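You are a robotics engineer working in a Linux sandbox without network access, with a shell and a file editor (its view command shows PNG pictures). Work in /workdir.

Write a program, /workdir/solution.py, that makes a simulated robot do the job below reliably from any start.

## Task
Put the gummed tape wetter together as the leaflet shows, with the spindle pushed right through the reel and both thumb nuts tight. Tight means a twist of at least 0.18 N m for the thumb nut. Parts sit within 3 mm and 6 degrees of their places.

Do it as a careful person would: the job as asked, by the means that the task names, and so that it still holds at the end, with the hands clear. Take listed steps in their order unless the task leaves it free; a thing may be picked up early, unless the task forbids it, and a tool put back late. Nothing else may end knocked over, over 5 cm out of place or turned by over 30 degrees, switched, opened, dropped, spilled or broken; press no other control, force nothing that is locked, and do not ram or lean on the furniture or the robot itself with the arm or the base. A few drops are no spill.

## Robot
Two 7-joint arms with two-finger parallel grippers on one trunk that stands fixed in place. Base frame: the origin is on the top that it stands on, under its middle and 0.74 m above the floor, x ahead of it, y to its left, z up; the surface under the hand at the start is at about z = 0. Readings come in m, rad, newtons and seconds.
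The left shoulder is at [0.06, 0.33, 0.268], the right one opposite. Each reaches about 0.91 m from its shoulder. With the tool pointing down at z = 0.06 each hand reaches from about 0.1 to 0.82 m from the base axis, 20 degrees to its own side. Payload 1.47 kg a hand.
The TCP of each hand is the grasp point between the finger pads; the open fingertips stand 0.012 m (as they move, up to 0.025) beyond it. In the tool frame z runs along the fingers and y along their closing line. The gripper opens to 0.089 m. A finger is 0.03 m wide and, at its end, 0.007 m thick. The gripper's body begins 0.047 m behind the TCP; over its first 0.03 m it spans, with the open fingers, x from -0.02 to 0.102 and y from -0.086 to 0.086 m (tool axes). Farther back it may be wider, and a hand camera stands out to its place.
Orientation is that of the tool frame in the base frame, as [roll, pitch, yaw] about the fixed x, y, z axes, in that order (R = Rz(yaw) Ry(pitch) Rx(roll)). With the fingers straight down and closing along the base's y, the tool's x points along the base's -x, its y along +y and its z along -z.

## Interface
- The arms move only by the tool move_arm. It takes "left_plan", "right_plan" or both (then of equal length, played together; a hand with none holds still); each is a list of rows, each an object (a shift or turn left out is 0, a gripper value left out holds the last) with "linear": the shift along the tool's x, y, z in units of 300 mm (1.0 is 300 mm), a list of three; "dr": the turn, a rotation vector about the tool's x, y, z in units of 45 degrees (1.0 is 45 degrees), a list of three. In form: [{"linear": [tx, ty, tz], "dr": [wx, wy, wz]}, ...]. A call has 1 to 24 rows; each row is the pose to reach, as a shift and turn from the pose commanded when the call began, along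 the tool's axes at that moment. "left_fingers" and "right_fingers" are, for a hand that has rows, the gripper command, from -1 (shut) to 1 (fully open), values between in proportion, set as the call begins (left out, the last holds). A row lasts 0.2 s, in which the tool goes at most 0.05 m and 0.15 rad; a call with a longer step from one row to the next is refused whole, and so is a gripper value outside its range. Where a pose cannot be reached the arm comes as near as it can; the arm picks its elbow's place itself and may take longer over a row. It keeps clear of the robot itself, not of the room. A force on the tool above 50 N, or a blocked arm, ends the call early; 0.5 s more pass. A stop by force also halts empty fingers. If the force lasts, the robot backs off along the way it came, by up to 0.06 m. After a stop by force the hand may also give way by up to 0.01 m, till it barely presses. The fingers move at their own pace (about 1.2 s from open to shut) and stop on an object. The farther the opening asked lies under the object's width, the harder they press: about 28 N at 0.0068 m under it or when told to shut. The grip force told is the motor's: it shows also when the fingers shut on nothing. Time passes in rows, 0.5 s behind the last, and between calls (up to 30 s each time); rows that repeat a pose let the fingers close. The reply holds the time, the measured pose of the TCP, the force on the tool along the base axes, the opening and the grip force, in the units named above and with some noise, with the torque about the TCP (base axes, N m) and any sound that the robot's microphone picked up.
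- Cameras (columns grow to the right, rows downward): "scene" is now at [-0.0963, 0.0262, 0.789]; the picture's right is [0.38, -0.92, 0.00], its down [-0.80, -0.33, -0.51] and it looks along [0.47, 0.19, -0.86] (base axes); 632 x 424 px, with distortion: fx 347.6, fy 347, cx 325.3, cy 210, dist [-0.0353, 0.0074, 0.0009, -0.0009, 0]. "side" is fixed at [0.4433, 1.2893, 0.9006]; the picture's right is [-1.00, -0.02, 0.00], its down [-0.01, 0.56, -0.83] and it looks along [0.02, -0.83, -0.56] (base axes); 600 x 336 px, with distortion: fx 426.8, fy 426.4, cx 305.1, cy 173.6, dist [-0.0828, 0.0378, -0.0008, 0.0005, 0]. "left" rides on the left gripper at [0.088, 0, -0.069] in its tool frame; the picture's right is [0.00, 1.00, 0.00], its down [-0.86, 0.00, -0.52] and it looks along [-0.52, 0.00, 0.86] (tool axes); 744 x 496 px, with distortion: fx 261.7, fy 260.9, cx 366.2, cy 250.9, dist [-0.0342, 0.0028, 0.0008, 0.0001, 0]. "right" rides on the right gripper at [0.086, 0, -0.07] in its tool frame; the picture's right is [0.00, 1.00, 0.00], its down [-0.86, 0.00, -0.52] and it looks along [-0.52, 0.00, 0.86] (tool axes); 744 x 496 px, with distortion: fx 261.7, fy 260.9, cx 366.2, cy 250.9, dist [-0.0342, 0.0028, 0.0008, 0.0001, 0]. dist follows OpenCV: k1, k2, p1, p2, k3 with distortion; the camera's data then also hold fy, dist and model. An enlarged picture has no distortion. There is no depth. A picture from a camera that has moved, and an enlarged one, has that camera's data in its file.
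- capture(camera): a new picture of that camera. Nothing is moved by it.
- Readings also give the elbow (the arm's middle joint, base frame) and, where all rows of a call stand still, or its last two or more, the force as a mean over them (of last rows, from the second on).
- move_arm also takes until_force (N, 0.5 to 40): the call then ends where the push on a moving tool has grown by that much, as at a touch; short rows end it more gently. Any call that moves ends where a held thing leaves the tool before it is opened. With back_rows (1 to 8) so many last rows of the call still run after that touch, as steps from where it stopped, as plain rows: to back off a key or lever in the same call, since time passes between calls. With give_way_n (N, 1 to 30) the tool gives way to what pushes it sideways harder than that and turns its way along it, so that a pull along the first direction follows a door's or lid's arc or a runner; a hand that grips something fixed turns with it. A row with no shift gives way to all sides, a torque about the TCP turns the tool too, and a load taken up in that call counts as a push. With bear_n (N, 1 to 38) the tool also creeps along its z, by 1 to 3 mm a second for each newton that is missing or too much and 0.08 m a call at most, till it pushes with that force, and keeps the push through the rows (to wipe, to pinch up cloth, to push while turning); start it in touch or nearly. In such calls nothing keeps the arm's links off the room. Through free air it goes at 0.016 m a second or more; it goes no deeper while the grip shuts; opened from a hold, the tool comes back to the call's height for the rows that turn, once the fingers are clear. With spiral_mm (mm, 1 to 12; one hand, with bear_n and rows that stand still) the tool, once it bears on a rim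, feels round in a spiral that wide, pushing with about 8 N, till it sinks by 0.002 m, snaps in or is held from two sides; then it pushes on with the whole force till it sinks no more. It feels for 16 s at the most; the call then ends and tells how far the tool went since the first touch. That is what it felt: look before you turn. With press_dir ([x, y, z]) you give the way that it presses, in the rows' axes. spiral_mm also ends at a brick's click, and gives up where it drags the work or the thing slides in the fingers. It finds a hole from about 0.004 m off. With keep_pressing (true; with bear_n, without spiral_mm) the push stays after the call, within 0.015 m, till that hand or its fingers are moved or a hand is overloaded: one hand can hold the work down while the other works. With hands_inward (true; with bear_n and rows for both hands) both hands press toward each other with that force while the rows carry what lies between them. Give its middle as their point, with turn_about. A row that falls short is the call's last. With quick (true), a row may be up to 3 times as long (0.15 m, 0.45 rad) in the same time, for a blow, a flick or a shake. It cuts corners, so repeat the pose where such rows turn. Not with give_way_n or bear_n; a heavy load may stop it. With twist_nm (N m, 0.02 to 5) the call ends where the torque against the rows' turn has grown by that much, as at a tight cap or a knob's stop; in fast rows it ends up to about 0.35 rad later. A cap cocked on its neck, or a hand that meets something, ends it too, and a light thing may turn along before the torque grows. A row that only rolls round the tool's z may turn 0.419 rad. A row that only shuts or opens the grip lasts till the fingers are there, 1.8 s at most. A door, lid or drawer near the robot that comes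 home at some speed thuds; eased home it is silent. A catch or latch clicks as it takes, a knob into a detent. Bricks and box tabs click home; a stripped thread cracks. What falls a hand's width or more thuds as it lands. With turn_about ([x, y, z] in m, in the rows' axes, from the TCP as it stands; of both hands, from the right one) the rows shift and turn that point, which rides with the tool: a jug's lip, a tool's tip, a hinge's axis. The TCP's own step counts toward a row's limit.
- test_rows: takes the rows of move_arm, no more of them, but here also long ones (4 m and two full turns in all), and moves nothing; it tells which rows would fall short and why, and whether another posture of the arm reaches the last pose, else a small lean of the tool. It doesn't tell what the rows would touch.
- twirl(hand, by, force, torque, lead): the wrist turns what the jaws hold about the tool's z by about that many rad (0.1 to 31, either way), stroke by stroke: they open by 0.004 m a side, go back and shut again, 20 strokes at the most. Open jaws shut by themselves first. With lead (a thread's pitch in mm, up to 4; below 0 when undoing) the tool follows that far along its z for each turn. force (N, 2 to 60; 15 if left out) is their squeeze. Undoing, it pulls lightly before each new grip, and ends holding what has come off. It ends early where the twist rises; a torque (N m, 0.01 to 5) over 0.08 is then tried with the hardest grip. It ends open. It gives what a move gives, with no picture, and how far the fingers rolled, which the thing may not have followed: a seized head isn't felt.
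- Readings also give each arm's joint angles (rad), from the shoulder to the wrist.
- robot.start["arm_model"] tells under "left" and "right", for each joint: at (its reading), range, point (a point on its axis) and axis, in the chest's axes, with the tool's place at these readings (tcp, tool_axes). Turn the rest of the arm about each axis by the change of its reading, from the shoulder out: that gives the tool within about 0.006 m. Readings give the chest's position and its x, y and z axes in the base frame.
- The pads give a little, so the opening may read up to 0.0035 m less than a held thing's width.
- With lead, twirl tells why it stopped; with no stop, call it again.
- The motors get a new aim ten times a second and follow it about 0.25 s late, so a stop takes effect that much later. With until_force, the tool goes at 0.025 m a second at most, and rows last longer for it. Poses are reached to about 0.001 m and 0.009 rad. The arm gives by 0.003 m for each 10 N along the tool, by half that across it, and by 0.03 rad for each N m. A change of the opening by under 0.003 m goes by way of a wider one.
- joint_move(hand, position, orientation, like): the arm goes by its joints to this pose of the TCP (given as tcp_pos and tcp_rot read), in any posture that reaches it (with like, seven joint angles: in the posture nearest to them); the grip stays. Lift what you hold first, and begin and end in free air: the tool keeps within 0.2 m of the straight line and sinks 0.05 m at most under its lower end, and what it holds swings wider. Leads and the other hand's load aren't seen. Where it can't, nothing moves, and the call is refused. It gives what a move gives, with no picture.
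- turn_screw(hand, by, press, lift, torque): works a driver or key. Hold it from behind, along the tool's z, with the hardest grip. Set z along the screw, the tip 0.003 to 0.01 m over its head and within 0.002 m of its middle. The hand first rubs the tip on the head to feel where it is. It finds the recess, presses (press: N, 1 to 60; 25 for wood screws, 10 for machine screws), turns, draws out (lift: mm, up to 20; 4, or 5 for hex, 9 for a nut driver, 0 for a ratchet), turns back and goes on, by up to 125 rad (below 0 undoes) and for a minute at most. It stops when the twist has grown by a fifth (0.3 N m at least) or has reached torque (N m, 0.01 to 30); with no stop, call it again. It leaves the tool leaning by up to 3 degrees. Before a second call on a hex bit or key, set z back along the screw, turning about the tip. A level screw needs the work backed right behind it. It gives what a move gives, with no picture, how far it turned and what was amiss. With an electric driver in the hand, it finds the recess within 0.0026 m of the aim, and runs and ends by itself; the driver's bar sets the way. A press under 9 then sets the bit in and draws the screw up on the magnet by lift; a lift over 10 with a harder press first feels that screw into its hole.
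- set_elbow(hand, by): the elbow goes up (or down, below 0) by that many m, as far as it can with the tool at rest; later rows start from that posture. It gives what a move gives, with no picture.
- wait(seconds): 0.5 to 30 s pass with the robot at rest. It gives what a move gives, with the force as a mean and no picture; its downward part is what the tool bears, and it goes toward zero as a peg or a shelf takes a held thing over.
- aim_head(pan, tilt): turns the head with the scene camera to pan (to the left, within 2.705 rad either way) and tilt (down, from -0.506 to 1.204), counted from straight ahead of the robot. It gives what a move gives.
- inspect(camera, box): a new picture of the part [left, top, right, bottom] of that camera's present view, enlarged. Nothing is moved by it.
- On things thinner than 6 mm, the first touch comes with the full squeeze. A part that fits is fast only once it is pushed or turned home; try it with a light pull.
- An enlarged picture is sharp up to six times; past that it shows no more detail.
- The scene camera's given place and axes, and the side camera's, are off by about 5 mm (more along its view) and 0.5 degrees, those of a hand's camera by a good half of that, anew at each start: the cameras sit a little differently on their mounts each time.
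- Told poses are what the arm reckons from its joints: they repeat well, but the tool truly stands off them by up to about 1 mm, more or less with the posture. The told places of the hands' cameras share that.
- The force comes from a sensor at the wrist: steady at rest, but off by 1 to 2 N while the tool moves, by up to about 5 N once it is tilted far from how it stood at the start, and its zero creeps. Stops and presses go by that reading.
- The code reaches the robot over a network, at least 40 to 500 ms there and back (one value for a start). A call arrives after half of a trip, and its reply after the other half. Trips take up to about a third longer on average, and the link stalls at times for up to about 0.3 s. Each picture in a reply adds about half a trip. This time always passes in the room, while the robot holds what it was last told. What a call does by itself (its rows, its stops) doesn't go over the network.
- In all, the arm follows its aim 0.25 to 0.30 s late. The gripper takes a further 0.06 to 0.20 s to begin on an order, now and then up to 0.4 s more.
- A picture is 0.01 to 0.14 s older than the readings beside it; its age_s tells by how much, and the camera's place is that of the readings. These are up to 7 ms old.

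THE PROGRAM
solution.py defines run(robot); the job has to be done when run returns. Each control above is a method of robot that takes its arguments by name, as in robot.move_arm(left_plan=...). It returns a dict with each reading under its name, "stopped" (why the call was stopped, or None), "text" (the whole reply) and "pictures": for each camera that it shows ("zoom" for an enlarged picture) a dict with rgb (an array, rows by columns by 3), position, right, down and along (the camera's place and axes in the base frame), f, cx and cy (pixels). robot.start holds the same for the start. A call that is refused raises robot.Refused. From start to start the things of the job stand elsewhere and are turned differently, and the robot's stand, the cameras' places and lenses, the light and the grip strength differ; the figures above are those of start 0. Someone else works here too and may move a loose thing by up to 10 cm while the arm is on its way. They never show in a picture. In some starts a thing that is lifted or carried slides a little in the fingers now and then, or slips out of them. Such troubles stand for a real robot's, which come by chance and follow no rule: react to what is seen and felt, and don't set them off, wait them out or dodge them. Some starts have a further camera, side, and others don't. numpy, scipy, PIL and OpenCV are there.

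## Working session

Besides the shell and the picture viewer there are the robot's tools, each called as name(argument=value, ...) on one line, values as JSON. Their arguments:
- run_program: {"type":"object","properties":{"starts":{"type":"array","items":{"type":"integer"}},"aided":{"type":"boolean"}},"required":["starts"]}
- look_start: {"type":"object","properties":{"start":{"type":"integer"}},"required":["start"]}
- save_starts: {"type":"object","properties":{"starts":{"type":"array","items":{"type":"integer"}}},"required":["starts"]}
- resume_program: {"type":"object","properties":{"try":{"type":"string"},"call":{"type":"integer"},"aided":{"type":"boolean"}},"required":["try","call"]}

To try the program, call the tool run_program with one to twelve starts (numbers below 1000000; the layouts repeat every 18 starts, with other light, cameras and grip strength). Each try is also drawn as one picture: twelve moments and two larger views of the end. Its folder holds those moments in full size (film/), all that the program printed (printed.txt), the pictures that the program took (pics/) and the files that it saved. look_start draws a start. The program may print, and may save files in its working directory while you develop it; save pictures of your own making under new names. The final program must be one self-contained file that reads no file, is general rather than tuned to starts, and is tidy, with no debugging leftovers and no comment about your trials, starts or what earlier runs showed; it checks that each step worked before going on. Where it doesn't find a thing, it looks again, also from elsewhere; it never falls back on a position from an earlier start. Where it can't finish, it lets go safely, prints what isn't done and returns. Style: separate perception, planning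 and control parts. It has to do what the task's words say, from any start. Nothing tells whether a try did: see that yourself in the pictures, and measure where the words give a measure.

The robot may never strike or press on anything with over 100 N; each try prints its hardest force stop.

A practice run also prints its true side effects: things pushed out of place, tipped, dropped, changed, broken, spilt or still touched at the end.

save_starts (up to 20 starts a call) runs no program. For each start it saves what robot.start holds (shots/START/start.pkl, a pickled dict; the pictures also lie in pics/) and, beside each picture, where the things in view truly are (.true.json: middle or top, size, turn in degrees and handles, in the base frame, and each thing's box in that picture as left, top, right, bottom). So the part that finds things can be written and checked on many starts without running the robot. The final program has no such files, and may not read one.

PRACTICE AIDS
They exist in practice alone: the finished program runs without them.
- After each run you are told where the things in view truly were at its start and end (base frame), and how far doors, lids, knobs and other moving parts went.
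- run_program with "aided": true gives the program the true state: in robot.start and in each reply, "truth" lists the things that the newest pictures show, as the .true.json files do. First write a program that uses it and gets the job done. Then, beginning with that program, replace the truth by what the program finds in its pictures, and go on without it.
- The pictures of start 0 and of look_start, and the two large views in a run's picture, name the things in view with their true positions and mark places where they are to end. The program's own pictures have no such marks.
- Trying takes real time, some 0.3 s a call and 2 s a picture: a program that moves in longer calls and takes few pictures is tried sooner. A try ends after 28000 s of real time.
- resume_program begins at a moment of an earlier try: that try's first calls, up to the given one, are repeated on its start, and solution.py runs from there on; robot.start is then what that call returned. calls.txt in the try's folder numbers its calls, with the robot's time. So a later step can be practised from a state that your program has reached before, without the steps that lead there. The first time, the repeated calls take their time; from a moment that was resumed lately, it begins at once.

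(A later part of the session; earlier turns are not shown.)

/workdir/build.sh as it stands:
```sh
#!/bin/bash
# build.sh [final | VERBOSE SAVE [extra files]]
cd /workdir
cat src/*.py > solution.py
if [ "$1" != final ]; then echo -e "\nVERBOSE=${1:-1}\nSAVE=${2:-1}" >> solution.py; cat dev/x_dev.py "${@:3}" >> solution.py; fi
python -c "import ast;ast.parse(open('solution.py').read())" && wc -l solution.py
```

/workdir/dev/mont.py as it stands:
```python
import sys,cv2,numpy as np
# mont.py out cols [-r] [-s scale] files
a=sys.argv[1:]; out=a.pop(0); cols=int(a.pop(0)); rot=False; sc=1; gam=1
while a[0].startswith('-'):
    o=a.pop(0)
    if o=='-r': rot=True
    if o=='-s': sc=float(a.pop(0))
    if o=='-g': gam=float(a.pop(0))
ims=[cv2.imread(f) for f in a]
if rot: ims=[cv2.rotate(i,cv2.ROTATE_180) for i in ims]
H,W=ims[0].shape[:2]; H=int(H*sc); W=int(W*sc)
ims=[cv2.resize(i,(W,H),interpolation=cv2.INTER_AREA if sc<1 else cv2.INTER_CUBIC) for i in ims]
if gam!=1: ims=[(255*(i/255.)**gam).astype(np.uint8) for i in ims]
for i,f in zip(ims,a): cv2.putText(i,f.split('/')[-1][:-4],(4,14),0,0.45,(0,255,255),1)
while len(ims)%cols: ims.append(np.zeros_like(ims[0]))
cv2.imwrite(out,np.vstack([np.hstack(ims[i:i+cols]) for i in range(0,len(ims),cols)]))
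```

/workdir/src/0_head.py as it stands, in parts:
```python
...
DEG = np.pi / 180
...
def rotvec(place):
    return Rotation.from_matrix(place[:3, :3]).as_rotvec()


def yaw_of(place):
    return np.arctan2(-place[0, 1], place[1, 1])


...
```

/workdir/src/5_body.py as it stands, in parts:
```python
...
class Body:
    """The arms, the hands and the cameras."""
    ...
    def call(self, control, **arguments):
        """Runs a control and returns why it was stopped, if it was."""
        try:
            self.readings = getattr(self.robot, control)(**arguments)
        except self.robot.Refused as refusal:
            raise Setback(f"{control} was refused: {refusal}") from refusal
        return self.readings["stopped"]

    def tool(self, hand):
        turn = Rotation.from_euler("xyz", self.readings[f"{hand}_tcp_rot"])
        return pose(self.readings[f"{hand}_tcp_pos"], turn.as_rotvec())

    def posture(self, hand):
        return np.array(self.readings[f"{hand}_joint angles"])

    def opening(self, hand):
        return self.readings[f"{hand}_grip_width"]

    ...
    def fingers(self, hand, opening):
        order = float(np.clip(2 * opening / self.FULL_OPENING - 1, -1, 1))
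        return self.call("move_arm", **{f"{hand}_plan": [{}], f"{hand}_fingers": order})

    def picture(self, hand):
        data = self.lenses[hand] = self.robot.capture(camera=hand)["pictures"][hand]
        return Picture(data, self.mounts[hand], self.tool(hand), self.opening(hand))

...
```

View /workdir/runs/007_start17/film.png

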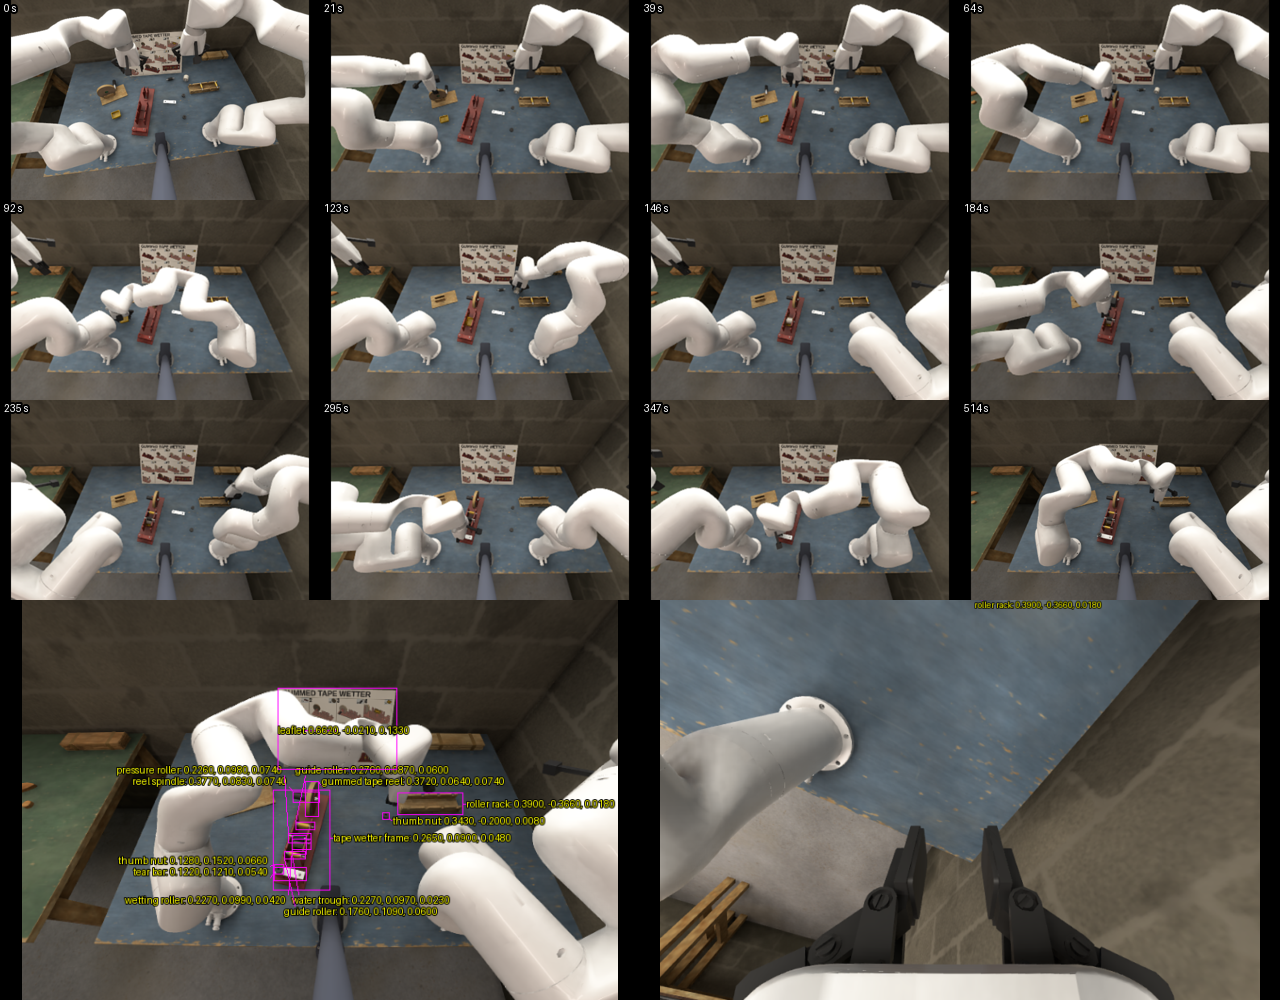

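```bash
cd /workdir; grep -A1 -B1 "n=1 " runs/007_start17/printed.txt | grep -A1 "n=1 " | grep -v "fit\|^--\|short" | cut -c1-100 | awk 'NR>0' | grep -B0 -A0 "move_arm" | awk '{print $1,$2,$4,$5,$9}' | tr '\n' ';' | cut -c1-3000; echo; sed -n 268,276p runs/007_start17/calls.txt | cut -c1-250; tail -4 runs/007_start17/calls.txt | cut -c1-250
cat > dev/x_tw.py <<'EOF'
def run(robot):
    r=robot.start; print(r['right_joint angles'],r['right_tcp_rot'],r['right_tcp_pos'])
    for by in (1.0,2.5,3.5,7):
        r=robot.twirl(hand='right',by=by,force=15,torque=0.3,lead=1.0)
        print(by,r['time'],r['right_joint angles'],r['right_tcp_rot'],r['right_tcp_pos'],r['right_grip_width'],[l for l in r['text'].split('\n') if not l.startswith(('left','right_','chest','head'))])
    b=Body(robot); b.readings=r; b.aims['right']=b.tool('right')
    for k in range(12):
        b.fingers('right',0); w=b.opening('right')
        t=b.tool('right'); a=b.aims['right']
        rows=[{'linear':[0,0,0.4*(i+1)/(2*np.pi)*0.001/0.3],'dr':[0,0,0.4*(i+1)/(np.pi/4)]} for i in range(6)]
        s=b.call('move_arm',right_plan=rows,twist_nm=0.25); r=b.readings
        print(k,r['time'],w,s,r['right_joint angles'],r['right_tcp_pos'],r['right_ft_force'],r['right_ft_torque'],r['right_gripper_force'])
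        b.fingers('right',0.034)
        d=rotvec(inv(b.tool('right'))@t)[2]
        b.call('move_arm',right_plan=[{'dr':[0,0,d*(i+1)/6/(np.pi/4)]} for i in range(6)]); r=b.readings
        print('    ',r['time'],r['right_joint angles'],r['right_tcp_pos'],r['right_ft_torque'])
EOF
./build.sh 1 1 dev/x_tw.py
```

```text
[9] t=12.0 left n=1 w=0.0296;--    ;[17] t=20.8 left n=1 w=0.016;[18] t=22.6 left n=6 w=0.016;[25] t=27.8 left n=1 w=0.016;[26] t=28.6 left n=1 w=0.016;[27] t=33.9 left n=24 w=0.016;[29] t=37.1 left n=1 w=0.0237;[30] t=39.3 left n=7 w=0.0237;[33] t=43.6 left n=1 w=0.0387;--    ;[38] t=47.3 left n=1 w=0.0387;[39] t=48.1 left n=1 w=0.0387;[43] t=52.1 left n=1 w=0.0248;[44] t=54.1 left n=7 w=0.0248;[51] t=59.4 left n=1 w=0.0248;[52] t=64.1 left n=21 w=0.0248;[53] t=65.2 left n=1 w=0.0323;[54] t=67.0 left n=6 w=0.0323;[65] t=84.1 right n=1 w=0.0701;--    ;[74] t=93.4 right n=1 w=0.056;[75] t=95.4 right n=7 w=0.056;[83] t=101.4 right n=1 w=0.056;[84] t=102.1 right n=1 w=0.056;[85] t=107.8 right n=24 w=0.056;[86] t=109.0 right n=1 w=0.064;[87] t=110.9 right n=7 w=0.064;[90] t=113.1 right n=1 w=0.0541;--    ;[100] t=124.5 right n=1 w=0.04;[101] t=126.2 right n=6 w=0.04;[110] t=133.4 right n=1 w=0.04;[111] t=138.4 right n=22 w=0.04;[112] t=139.4 right n=1 w=0.048;[113] t=141.2 right n=6 w=0.048;[118] t=147.1 left n=1 w=0.0376;--    ;[126] t=156.7 left n=1 w=0.024;[127] t=158.7 left n=7 w=0.024;[136] t=167.9 left n=1 w=0.0237;[137] t=171.4 left n=14 w=0.0237;[138] t=172.8 left n=1 w=0.0317;[139] t=174.4 left n=5 w=0.0317;[144] t=190.3 right n=1 w=0.032;--    ;[152] t=198.3 right n=1 w=0.0179;[153] t=200.1 right n=6 w=0.0179;[162] t=207.2 right n=1 w=0.0176;[163] t=211.1 right n=17 w=0.0176;[164] t=212.2 right n=1 w=0.0259;[165] t=214.0 right n=5 w=0.0259;[169] t=223.9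 right n=1 w=0.032;--    ;[179] t=235.2 right n=1 w=0.0179;[180] t=236.9 right n=6 w=0.0179;[190] t=245.6 right n=1 w=0.0179;[191] t=249.6 right n=17 w=0.0179;[192] t=250.8 right n=1 w=0.0259;[193] t=252.3 right n=5 w=0.0259;[198] t=258.2 left n=1 w=0.0376;--    ;[204] t=264.8 left n=1 w=0.0376;[205] t=265.6 left n=1 w=0.0376;[209] t=269.9 left n=1 w=0.024;[210] t=271.9 left n=7 w=0.024;[219] t=278.4 left n=1 w=0.024;[220] t=281.8 left n=15 w=0.024;[221] t=282.8 left n=1 w=0.032;[222] t=284.3 left n=5 w=0.032;[226] t=296.4 left n=1 w=0.0392;--    ;[235] t=305.3 left n=1 w=0.0259;[236] t=307.4 left n=7 w=0.0259;[240] t=311.4 left n=1 w=0.0259;[241] t=315.0 left n=16 w=0.0259;[242] t=316.5 left n=1 w=0.0328;[243] t=318.1 left n=5 w=0.0328;[248] t=324.7 right n=1 w=0.04;--    ;[256] t=334.9 right n=1 w=0.0259;[257] t=336.9 right n=7 w=0.0259;[265] t=347.4 right n=1 w=0.0259;[266] t=348.2 right n=1 w=0.0259;[269] t=349.3 right n=1 w=0.0259;[270] t=350.1 right n=1 w=0.0259;[271] t=350.9 right n=1 w=0.0259;[272] t=352.6 right n=12 w=0.0259;[275] t=486.9 right n=1 w=0.0336;[276] t=492.2 right n=24 w=0.0336;[282] t=500.3 left n=1 w=0.04;--    ;[290] t=510.5 left n=1 w=0.0259;[291] t=512.6 left n=7 w=0.0;

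268 348.4 s inspect
269 349.3 s move_arm
270 350.1 s move_arm
271 350.9 s move_arm
272 352.6 s move_arm
273 418.8 s twirl
274 485.9 s twirl
275 486.9 s move_arm
276 492.2 s move_arm
289 509.3 s move_arm
290 510.5 s move_arm
291 512.6 s move_arm
292 513.7 s joint_move
1296 solution.py
```

resume_program(try="runs/007_start17", call=272, aided=true)

```text
start 17: the program crashed; ended at 413 s after 4 calls; force stops 0; side effects: none; picture: runs/008_start17/film.png
truly, at the start (base frame, m): tape wetter frame middle [0.265, 0.09, 0.048], turned 167.0 degrees; gummed tape reel middle [0.41, 0.336, 0.068], turned -71.0 degrees; reel spindle middle [0.495, 0.304, 0.016], turned 101.0 degrees; water trough middle [0.25, 0.279, 0.011], turned 107.0 degrees; wetting roller middle [0.489, -0.248, 0.02], turned 67.0 degrees; guide roller middle [0.389, -0.343, 0.031], turned -88.0 degrees; pressure roller middle [0.5, -0.126, 0.012], turned -170.0 degrees; guide roller middle [0.393, -0.457, 0.031], turned -88.0 degrees; tear bar middle [0.304, -0.093, 0.005], turned 169.0 degrees; thumb nut middle [0.177, -0.173, 0.008], turned 108.0 degrees; thumb nut middle [0.343, -0.2, 0.008], turned -68.0 degrees; reel holder middle [0.418, 0.312, 0.02], turned -71.0 degrees; leaflet middle [0.662, -0.021, 0.133], turned -92.0 degrees; roller rack middle [0.39, -0.364, 0.018], turned -88.0 degrees
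truly, at the end (base frame, m): tape wetter frame middle [0.265, 0.09, 0.048], turned 167.0 degrees; gummed tape reel middle [0.372, 0.064, 0.074], turned 167.0 degrees; reel spindle middle [0.377, 0.083, 0.074], turned 167.0 degrees; water trough middle [0.227, 0.097, 0.023], turned 167.0 degrees; wetting roller middle [0.227, 0.099, 0.042], turned 168.0 degrees; guide roller middle [0.276, 0.087, 0.06], turned -13.0 degrees; pressure roller middle [0.226, 0.098, 0.074], turned -13.0 degrees; guide roller middle [0.176, 0.109, 0.06], turned -13.0 degrees; tear bar middle [0.122, 0.121, 0.055], turned 168.0 degrees; thumb nut middle [0.128, 0.152, 0.07], turned -68.0 degrees; thumb nut middle [0.343, -0.2, 0.008], turned -68.0 degrees; reel holder middle [0.418, 0.312, 0.02], turned -71.0 degrees
[1.382, 0.246, 0.049, 2.152, -0.024, 0.747, -2.0] [-3.137, 0.004, -2.835] [0.1299, 0.1518, 0.0928]
1.0 359.0 [1.248, 0.251, 0.187, 2.15, -0.079, 0.752, -0.962] [-3.14, 0.009, 2.447] [0.1294, 0.1508, 0.0926] 0.0387 ['time: 359.0', 'fingers rolled: 0.995', 'strokes: 1']
2.5 367.2 [1.293, 0.248, 0.141, 2.154, -0.061, 0.749, 1.529] [3.138, -0.007, -0.052] [0.128, 0.1511, 0.0929] 0.0387 ['time: 367.2', 'fingers rolled: 2.496', 'strokes: 2']
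3.5 384.6 [1.26, 0.255, 0.176, 2.143, -0.07, 0.757, 1.883] [3.133, -0.007, -0.401] [0.1284, 0.1519, 0.0925] 0.0387 ['time: 384.6', 'fingers rolled: 3.491', 'strokes: 2']
7 412.8 [1.255, 0.258, 0.178, 2.142, -0.066, 0.761, 2.59] [3.133, -0.012, -1.115] [0.1293, 0.1511, 0.0913] 0.0387 ['time: 412.8', 'fingers rolled: 6.999', 'strokes: 3']
Traceback (most recent call last):
  File "solution.py", line 1286, in run
    b=Body(robot); b.readings=r; b.aims['right']=b.tool('right')
  File "solution.py", line 952, in __init__
    self.lenses = {hand: robot.start["pictures"][hand] for hand in HANDS}
                         ~~~~~~~~~~~~~~~~~~~~~~~^^^^^^
KeyError: 'left'
```

```bash
cd /workdir; sed -i '/self.lenses = /d; s/data = self.lenses\[hand\] = /data = /' src/5_body.py
cat > dev/x_tw.py <<'EOF'
def run(robot):
    r=robot.start; print(r['right_joint angles'],r['right_tcp_rot'],r['right_tcp_pos'])
    b=Body(robot)
    for k in range(18):
        b.fingers('right',0); w=b.opening('right'); T0=b.readings['right_ft_torque']
        t=b.tool('right'); a=b.aims['right']
        rows=[{'linear':[0,0,0.4*(i+1)/(2*np.pi)*0.001/0.3],'dr':[0,0,0.4*(i+1)/(np.pi/4)]} for i in range(6)]
        s=b.call('move_arm',right_plan=rows,twist_nm=0.25); r=b.readings
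        print(k,r['time'],w,s,r['right_joint angles'],r['right_tcp_pos'],r['right_ft_force'],T0,r['right_ft_torque'],r['right_gripper_force'])
        if s:
            b.call('wait',seconds=0.5); print(b.readings['text'])
        b.fingers('right',0.034)
        d=rotvec(inv(b.tool('right'))@t)[2]
        b.call('move_arm',right_plan=[{'dr':[0,0,d*(i+1)/7/(np.pi/4)]} for i in range(7)]); r=b.readings
        print('    ',r['time'],r['right_joint angles'],r['right_tcp_pos'],r['right_ft_torque'])
EOF
./build.sh 1 1 dev/x_tw.py
```

```text
1294 solution.py
```

resume_program(try="runs/007_start17", call=272, aided=true)

```text
start 17: the program ran to its end; ended at 468 s after 76 calls; force stops 0; side effects: none; picture: runs/009_start17/film.png
truly, at the start (base frame, m): tape wetter frame middle [0.265, 0.09, 0.048], turned 167.0 degrees; gummed tape reel middle [0.41, 0.336, 0.068], turned -71.0 degrees; reel spindle middle [0.495, 0.304, 0.016], turned 101.0 degrees; water trough middle [0.25, 0.279, 0.011], turned 107.0 degrees; wetting roller middle [0.489, -0.248, 0.02], turned 67.0 degrees; guide roller middle [0.389, -0.343, 0.031], turned -88.0 degrees; pressure roller middle [0.5, -0.126, 0.012], turned -170.0 degrees; guide roller middle [0.393, -0.457, 0.031], turned -88.0 degrees; tear bar middle [0.304, -0.093, 0.005], turned 169.0 degrees; thumb nut middle [0.177, -0.173, 0.008], turned 108.0 degrees; thumb nut middle [0.343, -0.2, 0.008], turned -68.0 degrees; reel holder middle [0.418, 0.312, 0.02], turned -71.0 degrees; leaflet middle [0.662, -0.021, 0.133], turned -92.0 degrees; roller rack middle [0.39, -0.364, 0.018], turned -88.0 degrees
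truly, at the end (base frame, m): tape wetter frame middle [0.265, 0.09, 0.048], turned 168.0 degrees; gummed tape reel middle [0.372, 0.064, 0.074], turned 168.0 degrees; reel spindle middle [0.376, 0.083, 0.074], turned 168.0 degrees; water trough middle [0.227, 0.097, 0.023], turned 168.0 degrees; wetting roller middle [0.227, 0.099, 0.042], turned 168.0 degrees; guide roller middle [0.276, 0.087, 0.06], turned -12.0 degrees; pressure roller middle [0.226, 0.098, 0.074], turned -12.0 degrees; guide roller middle [0.176, 0.109, 0.06], turned -13.0 degrees; tear bar middle [0.122, 0.12, 0.055], turned 168.0 degrees; thumb nut middle [0.128, 0.152, 0.066], turned 175.0 degrees; thumb nut middle [0.343, -0.2, 0.008], turned -68.0 degrees; reel holder middle [0.418, 0.312, 0.02], turned -71.0 degrees
19, 0.265, 0.244, 2.152, -0.099, 0.74, -2.0] [0.1289, 0.1513, 0.0874] [0.01, 0.05, 0.0]
16 457.6 0.0256 stopped in row 3 (right hand): the torque grew by the amount asked; the commanded pose is now the measured one [1.337, 0.262, 0.096, 2.155, -0.037, 0.73, -1.049] [0.1281, 0.1518, 0.0858] [0.3, 0.8, -0.5] [-0.03, 0.04, 0.08] [-0.01, 0.09, -0.08] 24.7
time: 458.6
left_tcp_pos: [0.2304, 0.624, 0.4207]
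left_tcp_rot: [-3.141, 0.002, -0.526]
left_ft_force: [0.7, -0.7, -0.6]
left_mean force: [0.76, -0.67, -0.5]
left_ft_torque: [0.13, 0.09, 0.02]
left_grip_width: 0.0328
left_gripper_force: 0.1
left_joint angles: [-1.018, -0.414, -0.019, 1.888, -0.01, 1.667, -1.56]
left_elbow: [0.023, 0.271, 0.557]
right_tcp_pos: [0.1281, 0.1518, 0.0858]
right_tcp_rot: [-3.138, 0.002, 2.509]
right_ft_force: [1.0, -0.2, -0.3]
right_mean force: [0.88, 0.29, -0.42]
right_ft_torque: [0.05, 0.09, 0.0]
right_grip_width: 0.0256
right_gripper_force: 25.0
right_joint angles: [1.337, 0.262, 0.096, 2.155, -0.038, 0.73, -1.051]
right_elbow: [0.0839, -0.2058, 0.538]
chest position: [0.0001, -0.0001, 0.2681]
chest axes: [[1.0, 0.0, 0.0], [0.0, 1.0, 0.0], [0.0, 0.0, 1.0]]
head pan, tilt: [0.002, 1.0]
     461.8 [1.182, 0.267, 0.255, 2.157, -0.103, 0.73, -1.993] [0.1282, 0.1516, 0.0858] [0.04, 0.08, -0.01]
17 463.9 0.0256 stopped in row 2 (right hand): the torque grew by the amount asked; the commanded pose is now the measured one [1.182, 0.269, 0.255, 2.154, -0.106, 0.737, -1.861] [0.1283, 0.1512, 0.0855] [-1.1, -0.6, -0.5] [-0.05, 0.06, 0.01] [-0.05, -0.04, -0.12] 24.9
time: 464.9
left_tcp_pos: [0.2304, 0.624, 0.4207]
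left_tcp_rot: [-3.141, 0.002, -0.526]
left_ft_force: [0.9, -0.6, -0.5]
left_mean force: [0.79, -0.59, -0.46]
left_ft_torque: [0.11, 0.12, 0.02]
left_grip_width: 0.0328
left_gripper_force: 0.1
left_joint angles: [-1.018, -0.414, -0.019, 1.888, -0.01, 1.667, -1.56]
left_elbow: [0.023, 0.271, 0.557]
right_tcp_pos: [0.1283, 0.1512, 0.0855]
right_tcp_rot: [-3.133, 0.0, -2.911]
right_ft_force: [-1.9, -0.5, -0.2]
right_mean force: [-1.36, -1.28, 0.32]
right_ft_torque: [-0.15, 0.09, -0.05]
right_grip_width: 0.0253
right_gripper_force: 24.7
right_joint angles: [1.182, 0.271, 0.257, 2.152, -0.106, 0.738, -1.864]
right_elbow: [0.0959, -0.2069, 0.5372]
chest position: [0.0001, -0.0001, 0.2681]
chest axes: [[1.0, 0.0, 0.0], [0.0, 1.0, 0.0], [0.0, 0.0, 1.0]]
head pan, tilt: [0.002, 1.0]
     468.1 [1.161, 0.272, 0.276, 2.152, -0.115, 0.737, -1.986] [0.1289, 0.1511, 0.0851] [0.02, 0.07, -0.01]
```

```bash
cd /workdir; grep -v "^left\|^chest\|^head" runs/009_start17/printed.txt | cut -c1-330
```

```text
[1.382, 0.246, 0.049, 2.152, -0.024, 0.747, -2.0] [-3.137, 0.004, -2.835] [0.1299, 0.1518, 0.0928]
0 355.4 0.0259 None [1.642, 0.251, -0.22, 2.152, 0.08, 0.752, 0.325] [0.1284, 0.1507, 0.0926] [-3.1, -1.0, 0.3] [0.06, 0.12, -0.01] [0.05, 0.3, 0.04] 24.7
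     358.7 [1.332, 0.248, 0.101, 2.149, -0.051, 0.752, -1.991] [0.1301, 0.1509, 0.0926] [-0.03, 0.08, 0.01]
1 361.6 0.0256 None [1.66, 0.251, -0.236, 2.154, 0.082, 0.75, 0.321] [0.1282, 0.1505, 0.0924] [-1.9, -2.3, 1.2] [0.08, 0.02, 0.01] [-0.03, 0.23, 0.01] 24.4
     364.6 [1.342, 0.246, 0.089, 2.155, -0.044, 0.742, -1.995] [0.1298, 0.1514, 0.092] [0.02, 0.18, 0.01]
2 367.5 0.0256 None [1.66, 0.253, -0.236, 2.154, 0.084, 0.749, 0.325] [0.1284, 0.1506, 0.0918] [-2.4, -2.7, 1.4] [0.0, 0.13, 0.01] [-0.04, 0.18, 0.02] 24.5
     371.1 [1.349, 0.25, 0.082, 2.154, -0.042, 0.74, -2.0] [0.1298, 0.1514, 0.0914] [0.03, 0.14, 0.0]
3 374.4 0.0259 None [1.618, 0.255, -0.192, 2.15, 0.07, 0.752, 0.326] [0.1283, 0.1504, 0.0911] [-2.7, -3.3, 1.1] [0.04, 0.13, 0.0] [0.03, 0.25, 0.03] 24.6
     377.9 [1.307, 0.25, 0.126, 2.154, -0.061, 0.742, -1.997] [0.1299, 0.1513, 0.0915] [0.02, 0.14, 0.0]
4 380.9 0.0253 None [1.578, 0.253, -0.152, 2.15, 0.054, 0.75, 0.332] [0.1283, 0.1506, 0.0911] [-3.2, -3.9, 1.9] [0.06, 0.1, 0.01] [0.08, 0.31, 0.03] 25.0
     384.4 [1.276, 0.251, 0.159, 2.155, -0.07, 0.742, -1.995] [0.1296, 0.1511, 0.0911] [0.01, 0.12, 0.0]
5 387.4 0.0259 None [1.552, 0.253, -0.126, 2.15, 0.047, 0.749, 0.328] [0.1284, 0.1512, 0.0908] [-2.5, -0.9, 0.6] [0.05, 0.1, 0.0] [0.03, 0.31, 0.03] 24.5
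     390.6 [1.248, 0.257, 0.187, 2.15, -0.084, 0.747, -1.984] [0.13, 0.1517, 0.0907] [0.12, 0.08, 0.0]
6 393.6 0.0256 None [1.58, 0.251, -0.154, 2.155, 0.054, 0.742, 0.323] [0.1284, 0.1508, 0.0905] [-2.7, -2.7, 1.2] [0.08, 0.09, 0.0] [-0.04, 0.34, 0.03] 25.0
     397.1 [1.278, 0.251, 0.155, 2.157, -0.07, 0.738, -2.009] [0.1302, 0.1509, 0.0902] [0.08, 0.13, 0.0]
7 400.1 0.0256 None [1.562, 0.253, -0.136, 2.154, 0.049, 0.744, 0.309] [0.1286, 0.1505, 0.0898] [-2.4, -2.9, 0.9] [0.04, 0.1, 0.02] [0.08, 0.34, 0.04] 24.5
     403.4 [1.26, 0.253, 0.173, 2.157, -0.075, 0.737, -2.007] [0.1298, 0.1509, 0.0893] [0.0, 0.1, 0.0]
8 406.4 0.0259 None [1.534, 0.255, -0.108, 2.154, 0.042, 0.742, 0.316] [0.1287, 0.151, 0.0895] [-2.6, 0.2, -0.2] [0.05, 0.11, 0.01] [0.03, 0.33, 0.03] 25.1
     409.7 [1.229, 0.255, 0.204, 2.157, -0.087, 0.737, -1.997] [0.13, 0.151, 0.0895] [0.05, 0.1, 0.0]
9 412.7 0.0253 None [1.564, 0.255, -0.138, 2.154, 0.051, 0.744, 0.307] [0.1284, 0.1507, 0.0894] [-3.1, -3.3, 1.9] [0.1, 0.14, 0.0] [-0.03, 0.33, 0.02] 24.7
     416.2 [1.253, 0.257, 0.182, 2.154, -0.079, 0.738, -2.011] [0.1295, 0.1514, 0.089] [0.02, 0.05, 0.0]
10 419.4 0.0259 None [1.536, 0.257, -0.11, 2.152, 0.042, 0.744, 0.307] [0.1286, 0.1508, 0.0887] [-2.1, -2.6, 0.9] [0.08, 0.08, 0.0] [0.04, 0.31, 0.02] 25.1
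     422.4 [1.223, 0.258, 0.209, 2.157, -0.093, 0.733, -2.005] [0.1298, 0.1515, 0.0884] [-0.01, 0.07, 0.0]
11 425.5 0.0256 None [1.522, 0.257, -0.094, 2.154, 0.037, 0.742, 0.307] [0.1286, 0.1508, 0.0882] [-2.1, -0.4, -0.2] [0.04, 0.07, 0.0] [0.04, 0.29, 0.01] 24.5
     428.4 [1.216, 0.258, 0.218, 2.157, -0.093, 0.735, -2.009] [0.1296, 0.1511, 0.0882] [-0.04, 0.16, -0.01]
12 431.8 0.0256 None [1.564, 0.257, -0.14, 2.155, 0.054, 0.738, 0.293] [0.1286, 0.151, 0.0881] [-2.9, -0.5, 0.2] [0.04, 0.1, 0.01] [0.1, 0.26, 0.02] 24.6
     434.7 [1.255, 0.26, 0.182, 2.157, -0.086, 0.735, -2.011] [0.1293, 0.151, 0.0875] [0.01, 0.04, 0.0]
13 437.7 0.0259 None [1.541, 0.258, -0.115, 2.154, 0.047, 0.738, 0.302] [0.1288, 0.1513, 0.0874] [-2.4, 0.4, -0.1] [0.06, 0.06, 0.01] [-0.01, 0.34, 0.02] 25.4
     441.3 [1.222, 0.265, 0.215, 2.15, -0.096, 0.74, -2.005] [0.1301, 0.1518, 0.0873] [0.04, 0.06, 0.01]
14 444.2 0.0253 stopped in row 5 (right hand): the torque grew by the amount asked; the commanded pose is now the measured one [1.386, 0.257, 0.044, 2.157, -0.021, 0.735, -0.695] [0.1298, 0.1502, 0.0865] [-0.2, -0.9, -0.5] [-0.01, 0.1, 0.0] [0.04, 0.12, -0.29] 24.8
time: 445.2
right_tcp_pos: [0.1298, 0.1502, 0.0865]
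right_tcp_rot: [-3.14, 0.009, 2.145]
right_ft_force: [1.6, -1.9, -0.6]
right_mean force: [0.95, -1.99, -0.4]
right_ft_torque: [0.11, -0.04, -0.16]
right_grip_width: 0.0253
right_gripper_force: 24.8
right_joint angles: [1.386, 0.258, 0.044, 2.155, -0.024, 0.737, -0.7]
right_elbow: [0.0811, -0.2059, 0.5382]
     448.2 [1.237, 0.26, 0.197, 2.154, -0.08, 0.74, -2.014] [0.129, 0.1506, 0.0876] [-0.03, 0.03, 0.0]
15 450.4 0.0259 stopped in row 3 (right hand): the torque grew by the amount asked; the commanded pose is now the measured one [1.257, 0.265, 0.171, 2.152, -0.065, 0.738, -1.58] [0.1312, 0.1512, 0.0859] [3.5, 1.5, -0.1] [-0.05, 0.01, 0.03] [0.0, 0.09, -0.07] 24.9
time: 451.5
right_tcp_pos: [0.1312, 0.1512, 0.0859]
right_tcp_rot: [-3.134, 0.0, 3.051]
right_ft_force: [3.2, -0.3, -0.1]
right_mean force: [3.3, 1.35, -0.1]
right_ft_torque: [0.11, 0.1, -0.05]
right_grip_width: 0.0253
right_gripper_force: 24.6
right_joint angles: [1.257, 0.265, 0.171, 2.152, -0.066, 0.738, -1.58]
right_elbow: [0.091, -0.2069, 0.5369]
     454.7 [1.19, 0.265, 0.244, 2.152, -0.099, 0.74, -2.0] [0.1289, 0.1513, 0.0874] [0.01, 0.05, 0.0]
16 457.6 0.0256 stopped in row 3 (right hand): the torque grew by the amount asked; the commanded pose is now the measured one [1.337, 0.262, 0.096, 2.155, -0.037, 0.73, -1.049] [0.1281, 0.1518, 0.0858] [0.3, 0.8, -0.5] [-0.03, 0.04, 0.08] [-0.01, 0.09, -0.08] 24.7
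time: 458.6
right_tcp_pos: [0.1281, 0.1518, 0.0858]
right_tcp_rot: [-3.138, 0.002, 2.509]
right_ft_force: [1.0, -0.2, -0.3]
right_mean force: [0.88, 0.29, -0.42]
right_ft_torque: [0.05, 0.09, 0.0]
right_grip_width: 0.0256
right_gripper_force: 25.0
right_joint angles: [1.337, 0.262, 0.096, 2.155, -0.038, 0.73, -1.051]
right_elbow: [0.0839, -0.2058, 0.538]
     461.8 [1.182, 0.267, 0.255, 2.157, -0.103, 0.73, -1.993] [0.1282, 0.1516, 0.0858] [0.04, 0.08, -0.01]
17 463.9 0.0256 stopped in row 2 (right hand): the torque grew by the amount asked; the commanded pose is now the measured one [1.182, 0.269, 0.255, 2.154, -0.106, 0.737, -1.861] [0.1283, 0.1512, 0.0855] [-1.1, -0.6, -0.5] [-0.05, 0.06, 0.01] [-0.05, -0.04, -0.12] 24.9
time: 464.9
right_tcp_pos: [0.1283, 0.1512, 0.0855]
right_tcp_rot: [-3.133, 0.0, -2.911]
right_ft_force: [-1.9, -0.5, -0.2]
right_mean force: [-1.36, -1.28, 0.32]
right_ft_torque: [-0.15, 0.09, -0.05]
right_grip_width: 0.0253
right_gripper_force: 24.7
right_joint angles: [1.182, 0.271, 0.257, 2.152, -0.106, 0.738, -1.864]
right_elbow: [0.0959, -0.2069, 0.5372]
     468.1 [1.161, 0.272, 0.276, 2.152, -0.115, 0.737, -1.986] [0.1289, 0.1511, 0.0851] [0.02, 0.07, -0.01]
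```

```bash
cd /workdir; cat > dev/x_tw.py <<'EOF'
def run(robot):
    r=robot.start; print(r['right_joint angles'],r['right_tcp_rot'],r['right_tcp_pos'])
    b=Body(robot); h='right'
    def turn(a,n,lead=True,**k):
        return b.call('move_arm',right_plan=[{'linear':[0,0,lead*a*(i+1)/n/(2*np.pi)*0.001/0.3],'dr':[0,0,a*(i+1)/n/(np.pi/4)]} for i in range(n)],**k)
    def nut():
        t=robot.capture(camera='right')['truth']; t=t['things'] if isinstance(t,dict) else t
        return [(x['centre'],x['yaw']) for x in t if x['name']=='thumb nut' and x['centre'][2]>.03]
    turn(-(b.posture(h)[6]+1.9),12,False)
    for k in range(5):
        b.fingers(h,0); turn(2.4,6); b.fingers(h,.034); turn(-2.4,7,False)
    b.fingers(h,0); turn(1.0,4); 
    b.fingers(h,.034); turn(-1.0,7,False); b.fingers(h,0)
    for k in range(16):
        turn(0.15,2); r=b.readings
        print(k,round(yaw_of(b.tool(h))/DEG),r['right_ft_torque'],r['right_ft_force'],r['right_gripper_force'],nut())
    for rep in range(2):
        b.fingers(h,.034); print('open',b.readings['right_ft_torque'],nut()); turn(-2.4 if rep==0 else -1,7,False); b.fingers(h,0); print('shut',b.readings['right_ft_torque'],nut())
        s=turn(1,20,twist_nm=(0.2,0.4)[rep]); print(s,round(yaw_of(b.tool(h))/DEG),b.readings['right_ft_torque'],nut())
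    b.fingers(h,.034); turn(-1,7,False)
    r=robot.twirl(hand=h,by=1.5,force=60,torque=0.5,lead=1.0); print(r['text'][-300:],nut())
EOF
./build.sh 1 1 dev/x_tw.py
```

```text
1300 solution.py
```

resume_program(try="runs/007_start17", call=273, aided=true)

```text
start 17: the program ran to its end; ended at 503 s after 76 calls; force stops 0; side effects: none; picture: runs/010_start17/film.png
truly, at the start (base frame, m): tape wetter frame middle [0.265, 0.09, 0.048], turned 167.0 degrees; gummed tape reel middle [0.41, 0.336, 0.068], turned -71.0 degrees; reel spindle middle [0.495, 0.304, 0.016], turned 101.0 degrees; water trough middle [0.25, 0.279, 0.011], turned 107.0 degrees; wetting roller middle [0.489, -0.248, 0.02], turned 67.0 degrees; guide roller middle [0.389, -0.343, 0.031], turned -88.0 degrees; pressure roller middle [0.5, -0.126, 0.012], turned -170.0 degrees; guide roller middle [0.393, -0.457, 0.031], turned -88.0 degrees; tear bar middle [0.304, -0.093, 0.005], turned 169.0 degrees; thumb nut middle [0.177, -0.173, 0.008], turned 108.0 degrees; thumb nut middle [0.343, -0.2, 0.008], turned -68.0 degrees; reel holder middle [0.418, 0.312, 0.02], turned -71.0 degrees; leaflet middle [0.662, -0.021, 0.133], turned -92.0 degrees; roller rack middle [0.39, -0.364, 0.018], turned -88.0 degrees
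truly, at the end (base frame, m): tape wetter frame middle [0.265, 0.09, 0.048], turned 167.0 degrees; gummed tape reel middle [0.372, 0.064, 0.074], turned 167.0 degrees; reel spindle middle [0.377, 0.083, 0.074], turned 167.0 degrees; water trough middle [0.227, 0.097, 0.023], turned 167.0 degrees; wetting roller middle [0.227, 0.099, 0.042], turned 168.0 degrees; guide roller middle [0.276, 0.087, 0.06], turned -13.0 degrees; pressure roller middle [0.226, 0.098, 0.074], turned -13.0 degrees; guide roller middle [0.176, 0.109, 0.06], turned -13.0 degrees; tear bar middle [0.122, 0.121, 0.054], turned 167.0 degrees; thumb nut middle [0.128, 0.152, 0.066], turned 160.0 degrees; thumb nut middle [0.343, -0.2, 0.008], turned -68.0 degrees; reel holder middle [0.418, 0.312, 0.02], turned -71.0 degrees
[1.939, 0.298, -0.531, 2.138, 0.225, 0.77, 3.061] [3.137, -0.014, -1.796] [0.129, 0.1513, 0.089]
0 -7 [-0.03, 0.07, -0.01] [1.1, 0.3, -0.3] 24.5 [([0.128, 0.152, 0.067], -140.0)]
1 -16 [0.03, 0.1, 0.01] [1.0, 0.9, -0.4] 24.7 [([0.128, 0.152, 0.067], -148.0)]
2 -24 [0.01, 0.08, -0.02] [0.3, -0.7, 0.3] 24.9 [([0.128, 0.152, 0.066], -157.0)]
3 -33 [-0.02, 0.05, 0.05] [0.6, 0.4, -0.3] 24.5 [([0.128, 0.152, 0.066], -166.0)]
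4 -42 [0.01, -0.02, 0.14] [0.6, 1.0, -0.3] 25.1 [([0.128, 0.152, 0.066], -174.0)]
5 -50 [0.08, -0.02, 0.21] [-0.2, -2.8, 1.8] 24.9 [([0.128, 0.152, 0.066], 177.0)]
6 -58 [-0.04, 0.12, 0.26] [0.7, 0.0, 0.5] 24.9 [([0.128, 0.152, 0.066], 169.0)]
7 -67 [0.03, 0.07, 0.33] [0.2, 0.8, -0.3] 24.7 [([0.128, 0.152, 0.066], 163.0)]
8 -75 [-0.01, 0.02, 0.24] [0.2, -0.2, -0.2] 25.2 [([0.128, 0.152, 0.066], 163.0)]
9 -84 [-0.02, -0.06, 0.11] [0.4, -2.4, -0.1] 25.0 [([0.128, 0.152, 0.066], 163.0)]
10 -93 [0.0, 0.03, 0.29] [0.7, -0.4, 0.0] 25.3 [([0.128, 0.152, 0.066], 162.0)]
11 -101 [-0.03, -0.1, 0.22] [0.8, 2.0, -0.3] 24.7 [([0.128, 0.152, 0.066], 162.0)]
12 -110 [-0.03, 0.03, -0.01] [0.2, 0.5, -0.3] 25.0 [([0.128, 0.152, 0.066], 162.0)]
13 -119 [-0.08, 0.07, 0.13] [0.9, 0.8, -0.4] 24.7 [([0.128, 0.152, 0.066], 162.0)]
14 -127 [0.0, 0.07, 0.4] [1.0, 0.8, -0.3] 24.8 [([0.128, 0.152, 0.066], 162.0)]
15 -135 [-0.04, 0.08, 0.26] [0.3, 0.5, 0.0] 24.7 [([0.128, 0.152, 0.066], 161.0)]
open [0.0, 0.06, 0.0] [([0.128, 0.152, 0.066], 161.0)]
shut [0.05, 0.15, 0.0] [([0.128, 0.152, 0.066], 161.0)]
stopped in row 3 (right hand): the torque grew by the amount asked; the commanded pose is now the measured one -3 [-0.1, 0.08, -0.3] [([0.128, 0.152, 0.066], 161.0)]
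open [0.0, 0.13, -0.01] [([0.128, 0.152, 0.066], 161.0)]
shut [0.0, -0.1, 0.11] [([0.128, 0.152, 0.066], 161.0)]
stopped in row 3 (right hand): the torque grew by the amount asked; the commanded pose is now the measured one 52 [-0.04, 0.04, -0.11] [([0.128, 0.152, 0.066], 161.0)]
ight_gripper_force: 0.1
right_joint angles: [0.454, 0.496, 1.026, 2.115, -0.565, 0.848, -1.74]
right_elbow: [0.187, -0.2181, 0.5129]
chest position: [0.0001, -0.0001, 0.2681]
chest axes: [[1.0, 0.0, 0.0], [0.0, 1.0, 0.0], [0.0, 0.0, 1.0]]
head pan, tilt: [0.002, 1.0]
fingers rolled: 1.501
strokes: 2 [([0.128, 0.152, 0.066], 160.0)]
```

```bash
cd /workdir; grep -v "^left\|^chest\|^head" runs/010_start17/printed.txt | cut -c1-230 | head -22
```

```text
[1.939, 0.298, -0.531, 2.138, 0.225, 0.77, 3.061] [3.137, -0.014, -1.796] [0.129, 0.1513, 0.089]
0 -7 [-0.03, 0.07, -0.01] [1.1, 0.3, -0.3] 24.5 [([0.128, 0.152, 0.067], -140.0)]
1 -16 [0.03, 0.1, 0.01] [1.0, 0.9, -0.4] 24.7 [([0.128, 0.152, 0.067], -148.0)]
2 -24 [0.01, 0.08, -0.02] [0.3, -0.7, 0.3] 24.9 [([0.128, 0.152, 0.066], -157.0)]
3 -33 [-0.02, 0.05, 0.05] [0.6, 0.4, -0.3] 24.5 [([0.128, 0.152, 0.066], -166.0)]
4 -42 [0.01, -0.02, 0.14] [0.6, 1.0, -0.3] 25.1 [([0.128, 0.152, 0.066], -174.0)]
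5 -50 [0.08, -0.02, 0.21] [-0.2, -2.8, 1.8] 24.9 [([0.128, 0.152, 0.066], 177.0)]
6 -58 [-0.04, 0.12, 0.26] [0.7, 0.0, 0.5] 24.9 [([0.128, 0.152, 0.066], 169.0)]
7 -67 [0.03, 0.07, 0.33] [0.2, 0.8, -0.3] 24.7 [([0.128, 0.152, 0.066], 163.0)]
8 -75 [-0.01, 0.02, 0.24] [0.2, -0.2, -0.2] 25.2 [([0.128, 0.152, 0.066], 163.0)]
9 -84 [-0.02, -0.06, 0.11] [0.4, -2.4, -0.1] 25.0 [([0.128, 0.152, 0.066], 163.0)]
10 -93 [0.0, 0.03, 0.29] [0.7, -0.4, 0.0] 25.3 [([0.128, 0.152, 0.066], 162.0)]
11 -101 [-0.03, -0.1, 0.22] [0.8, 2.0, -0.3] 24.7 [([0.128, 0.152, 0.066], 162.0)]
12 -110 [-0.03, 0.03, -0.01] [0.2, 0.5, -0.3] 25.0 [([0.128, 0.152, 0.066], 162.0)]
13 -119 [-0.08, 0.07, 0.13] [0.9, 0.8, -0.4] 24.7 [([0.128, 0.152, 0.066], 162.0)]
14 -127 [0.0, 0.07, 0.4] [1.0, 0.8, -0.3] 24.8 [([0.128, 0.152, 0.066], 162.0)]
15 -135 [-0.04, 0.08, 0.26] [0.3, 0.5, 0.0] 24.7 [([0.128, 0.152, 0.066], 161.0)]
open [0.0, 0.06, 0.0] [([0.128, 0.152, 0.066], 161.0)]
shut [0.05, 0.15, 0.0] [([0.128, 0.152, 0.066], 161.0)]
stopped in row 3 (right hand): the torque grew by the amount asked; the commanded pose is now the measured one -3 [-0.1, 0.08, -0.3] [([0.128, 0.152, 0.066], 161.0)]
open [0.0, 0.13, -0.01] [([0.128, 0.152, 0.066], 161.0)]
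shut [0.0, -0.1, 0.11] [([0.128, 0.152, 0.066], 161.0)]
```

```bash
cd /workdir; python dev/mont.py tmp/m.png 3 -s 0.85 runs/007_start17/fit0{06,13,15,19,21,23,42,56,66}.jpg
```

```text
(no output)
```

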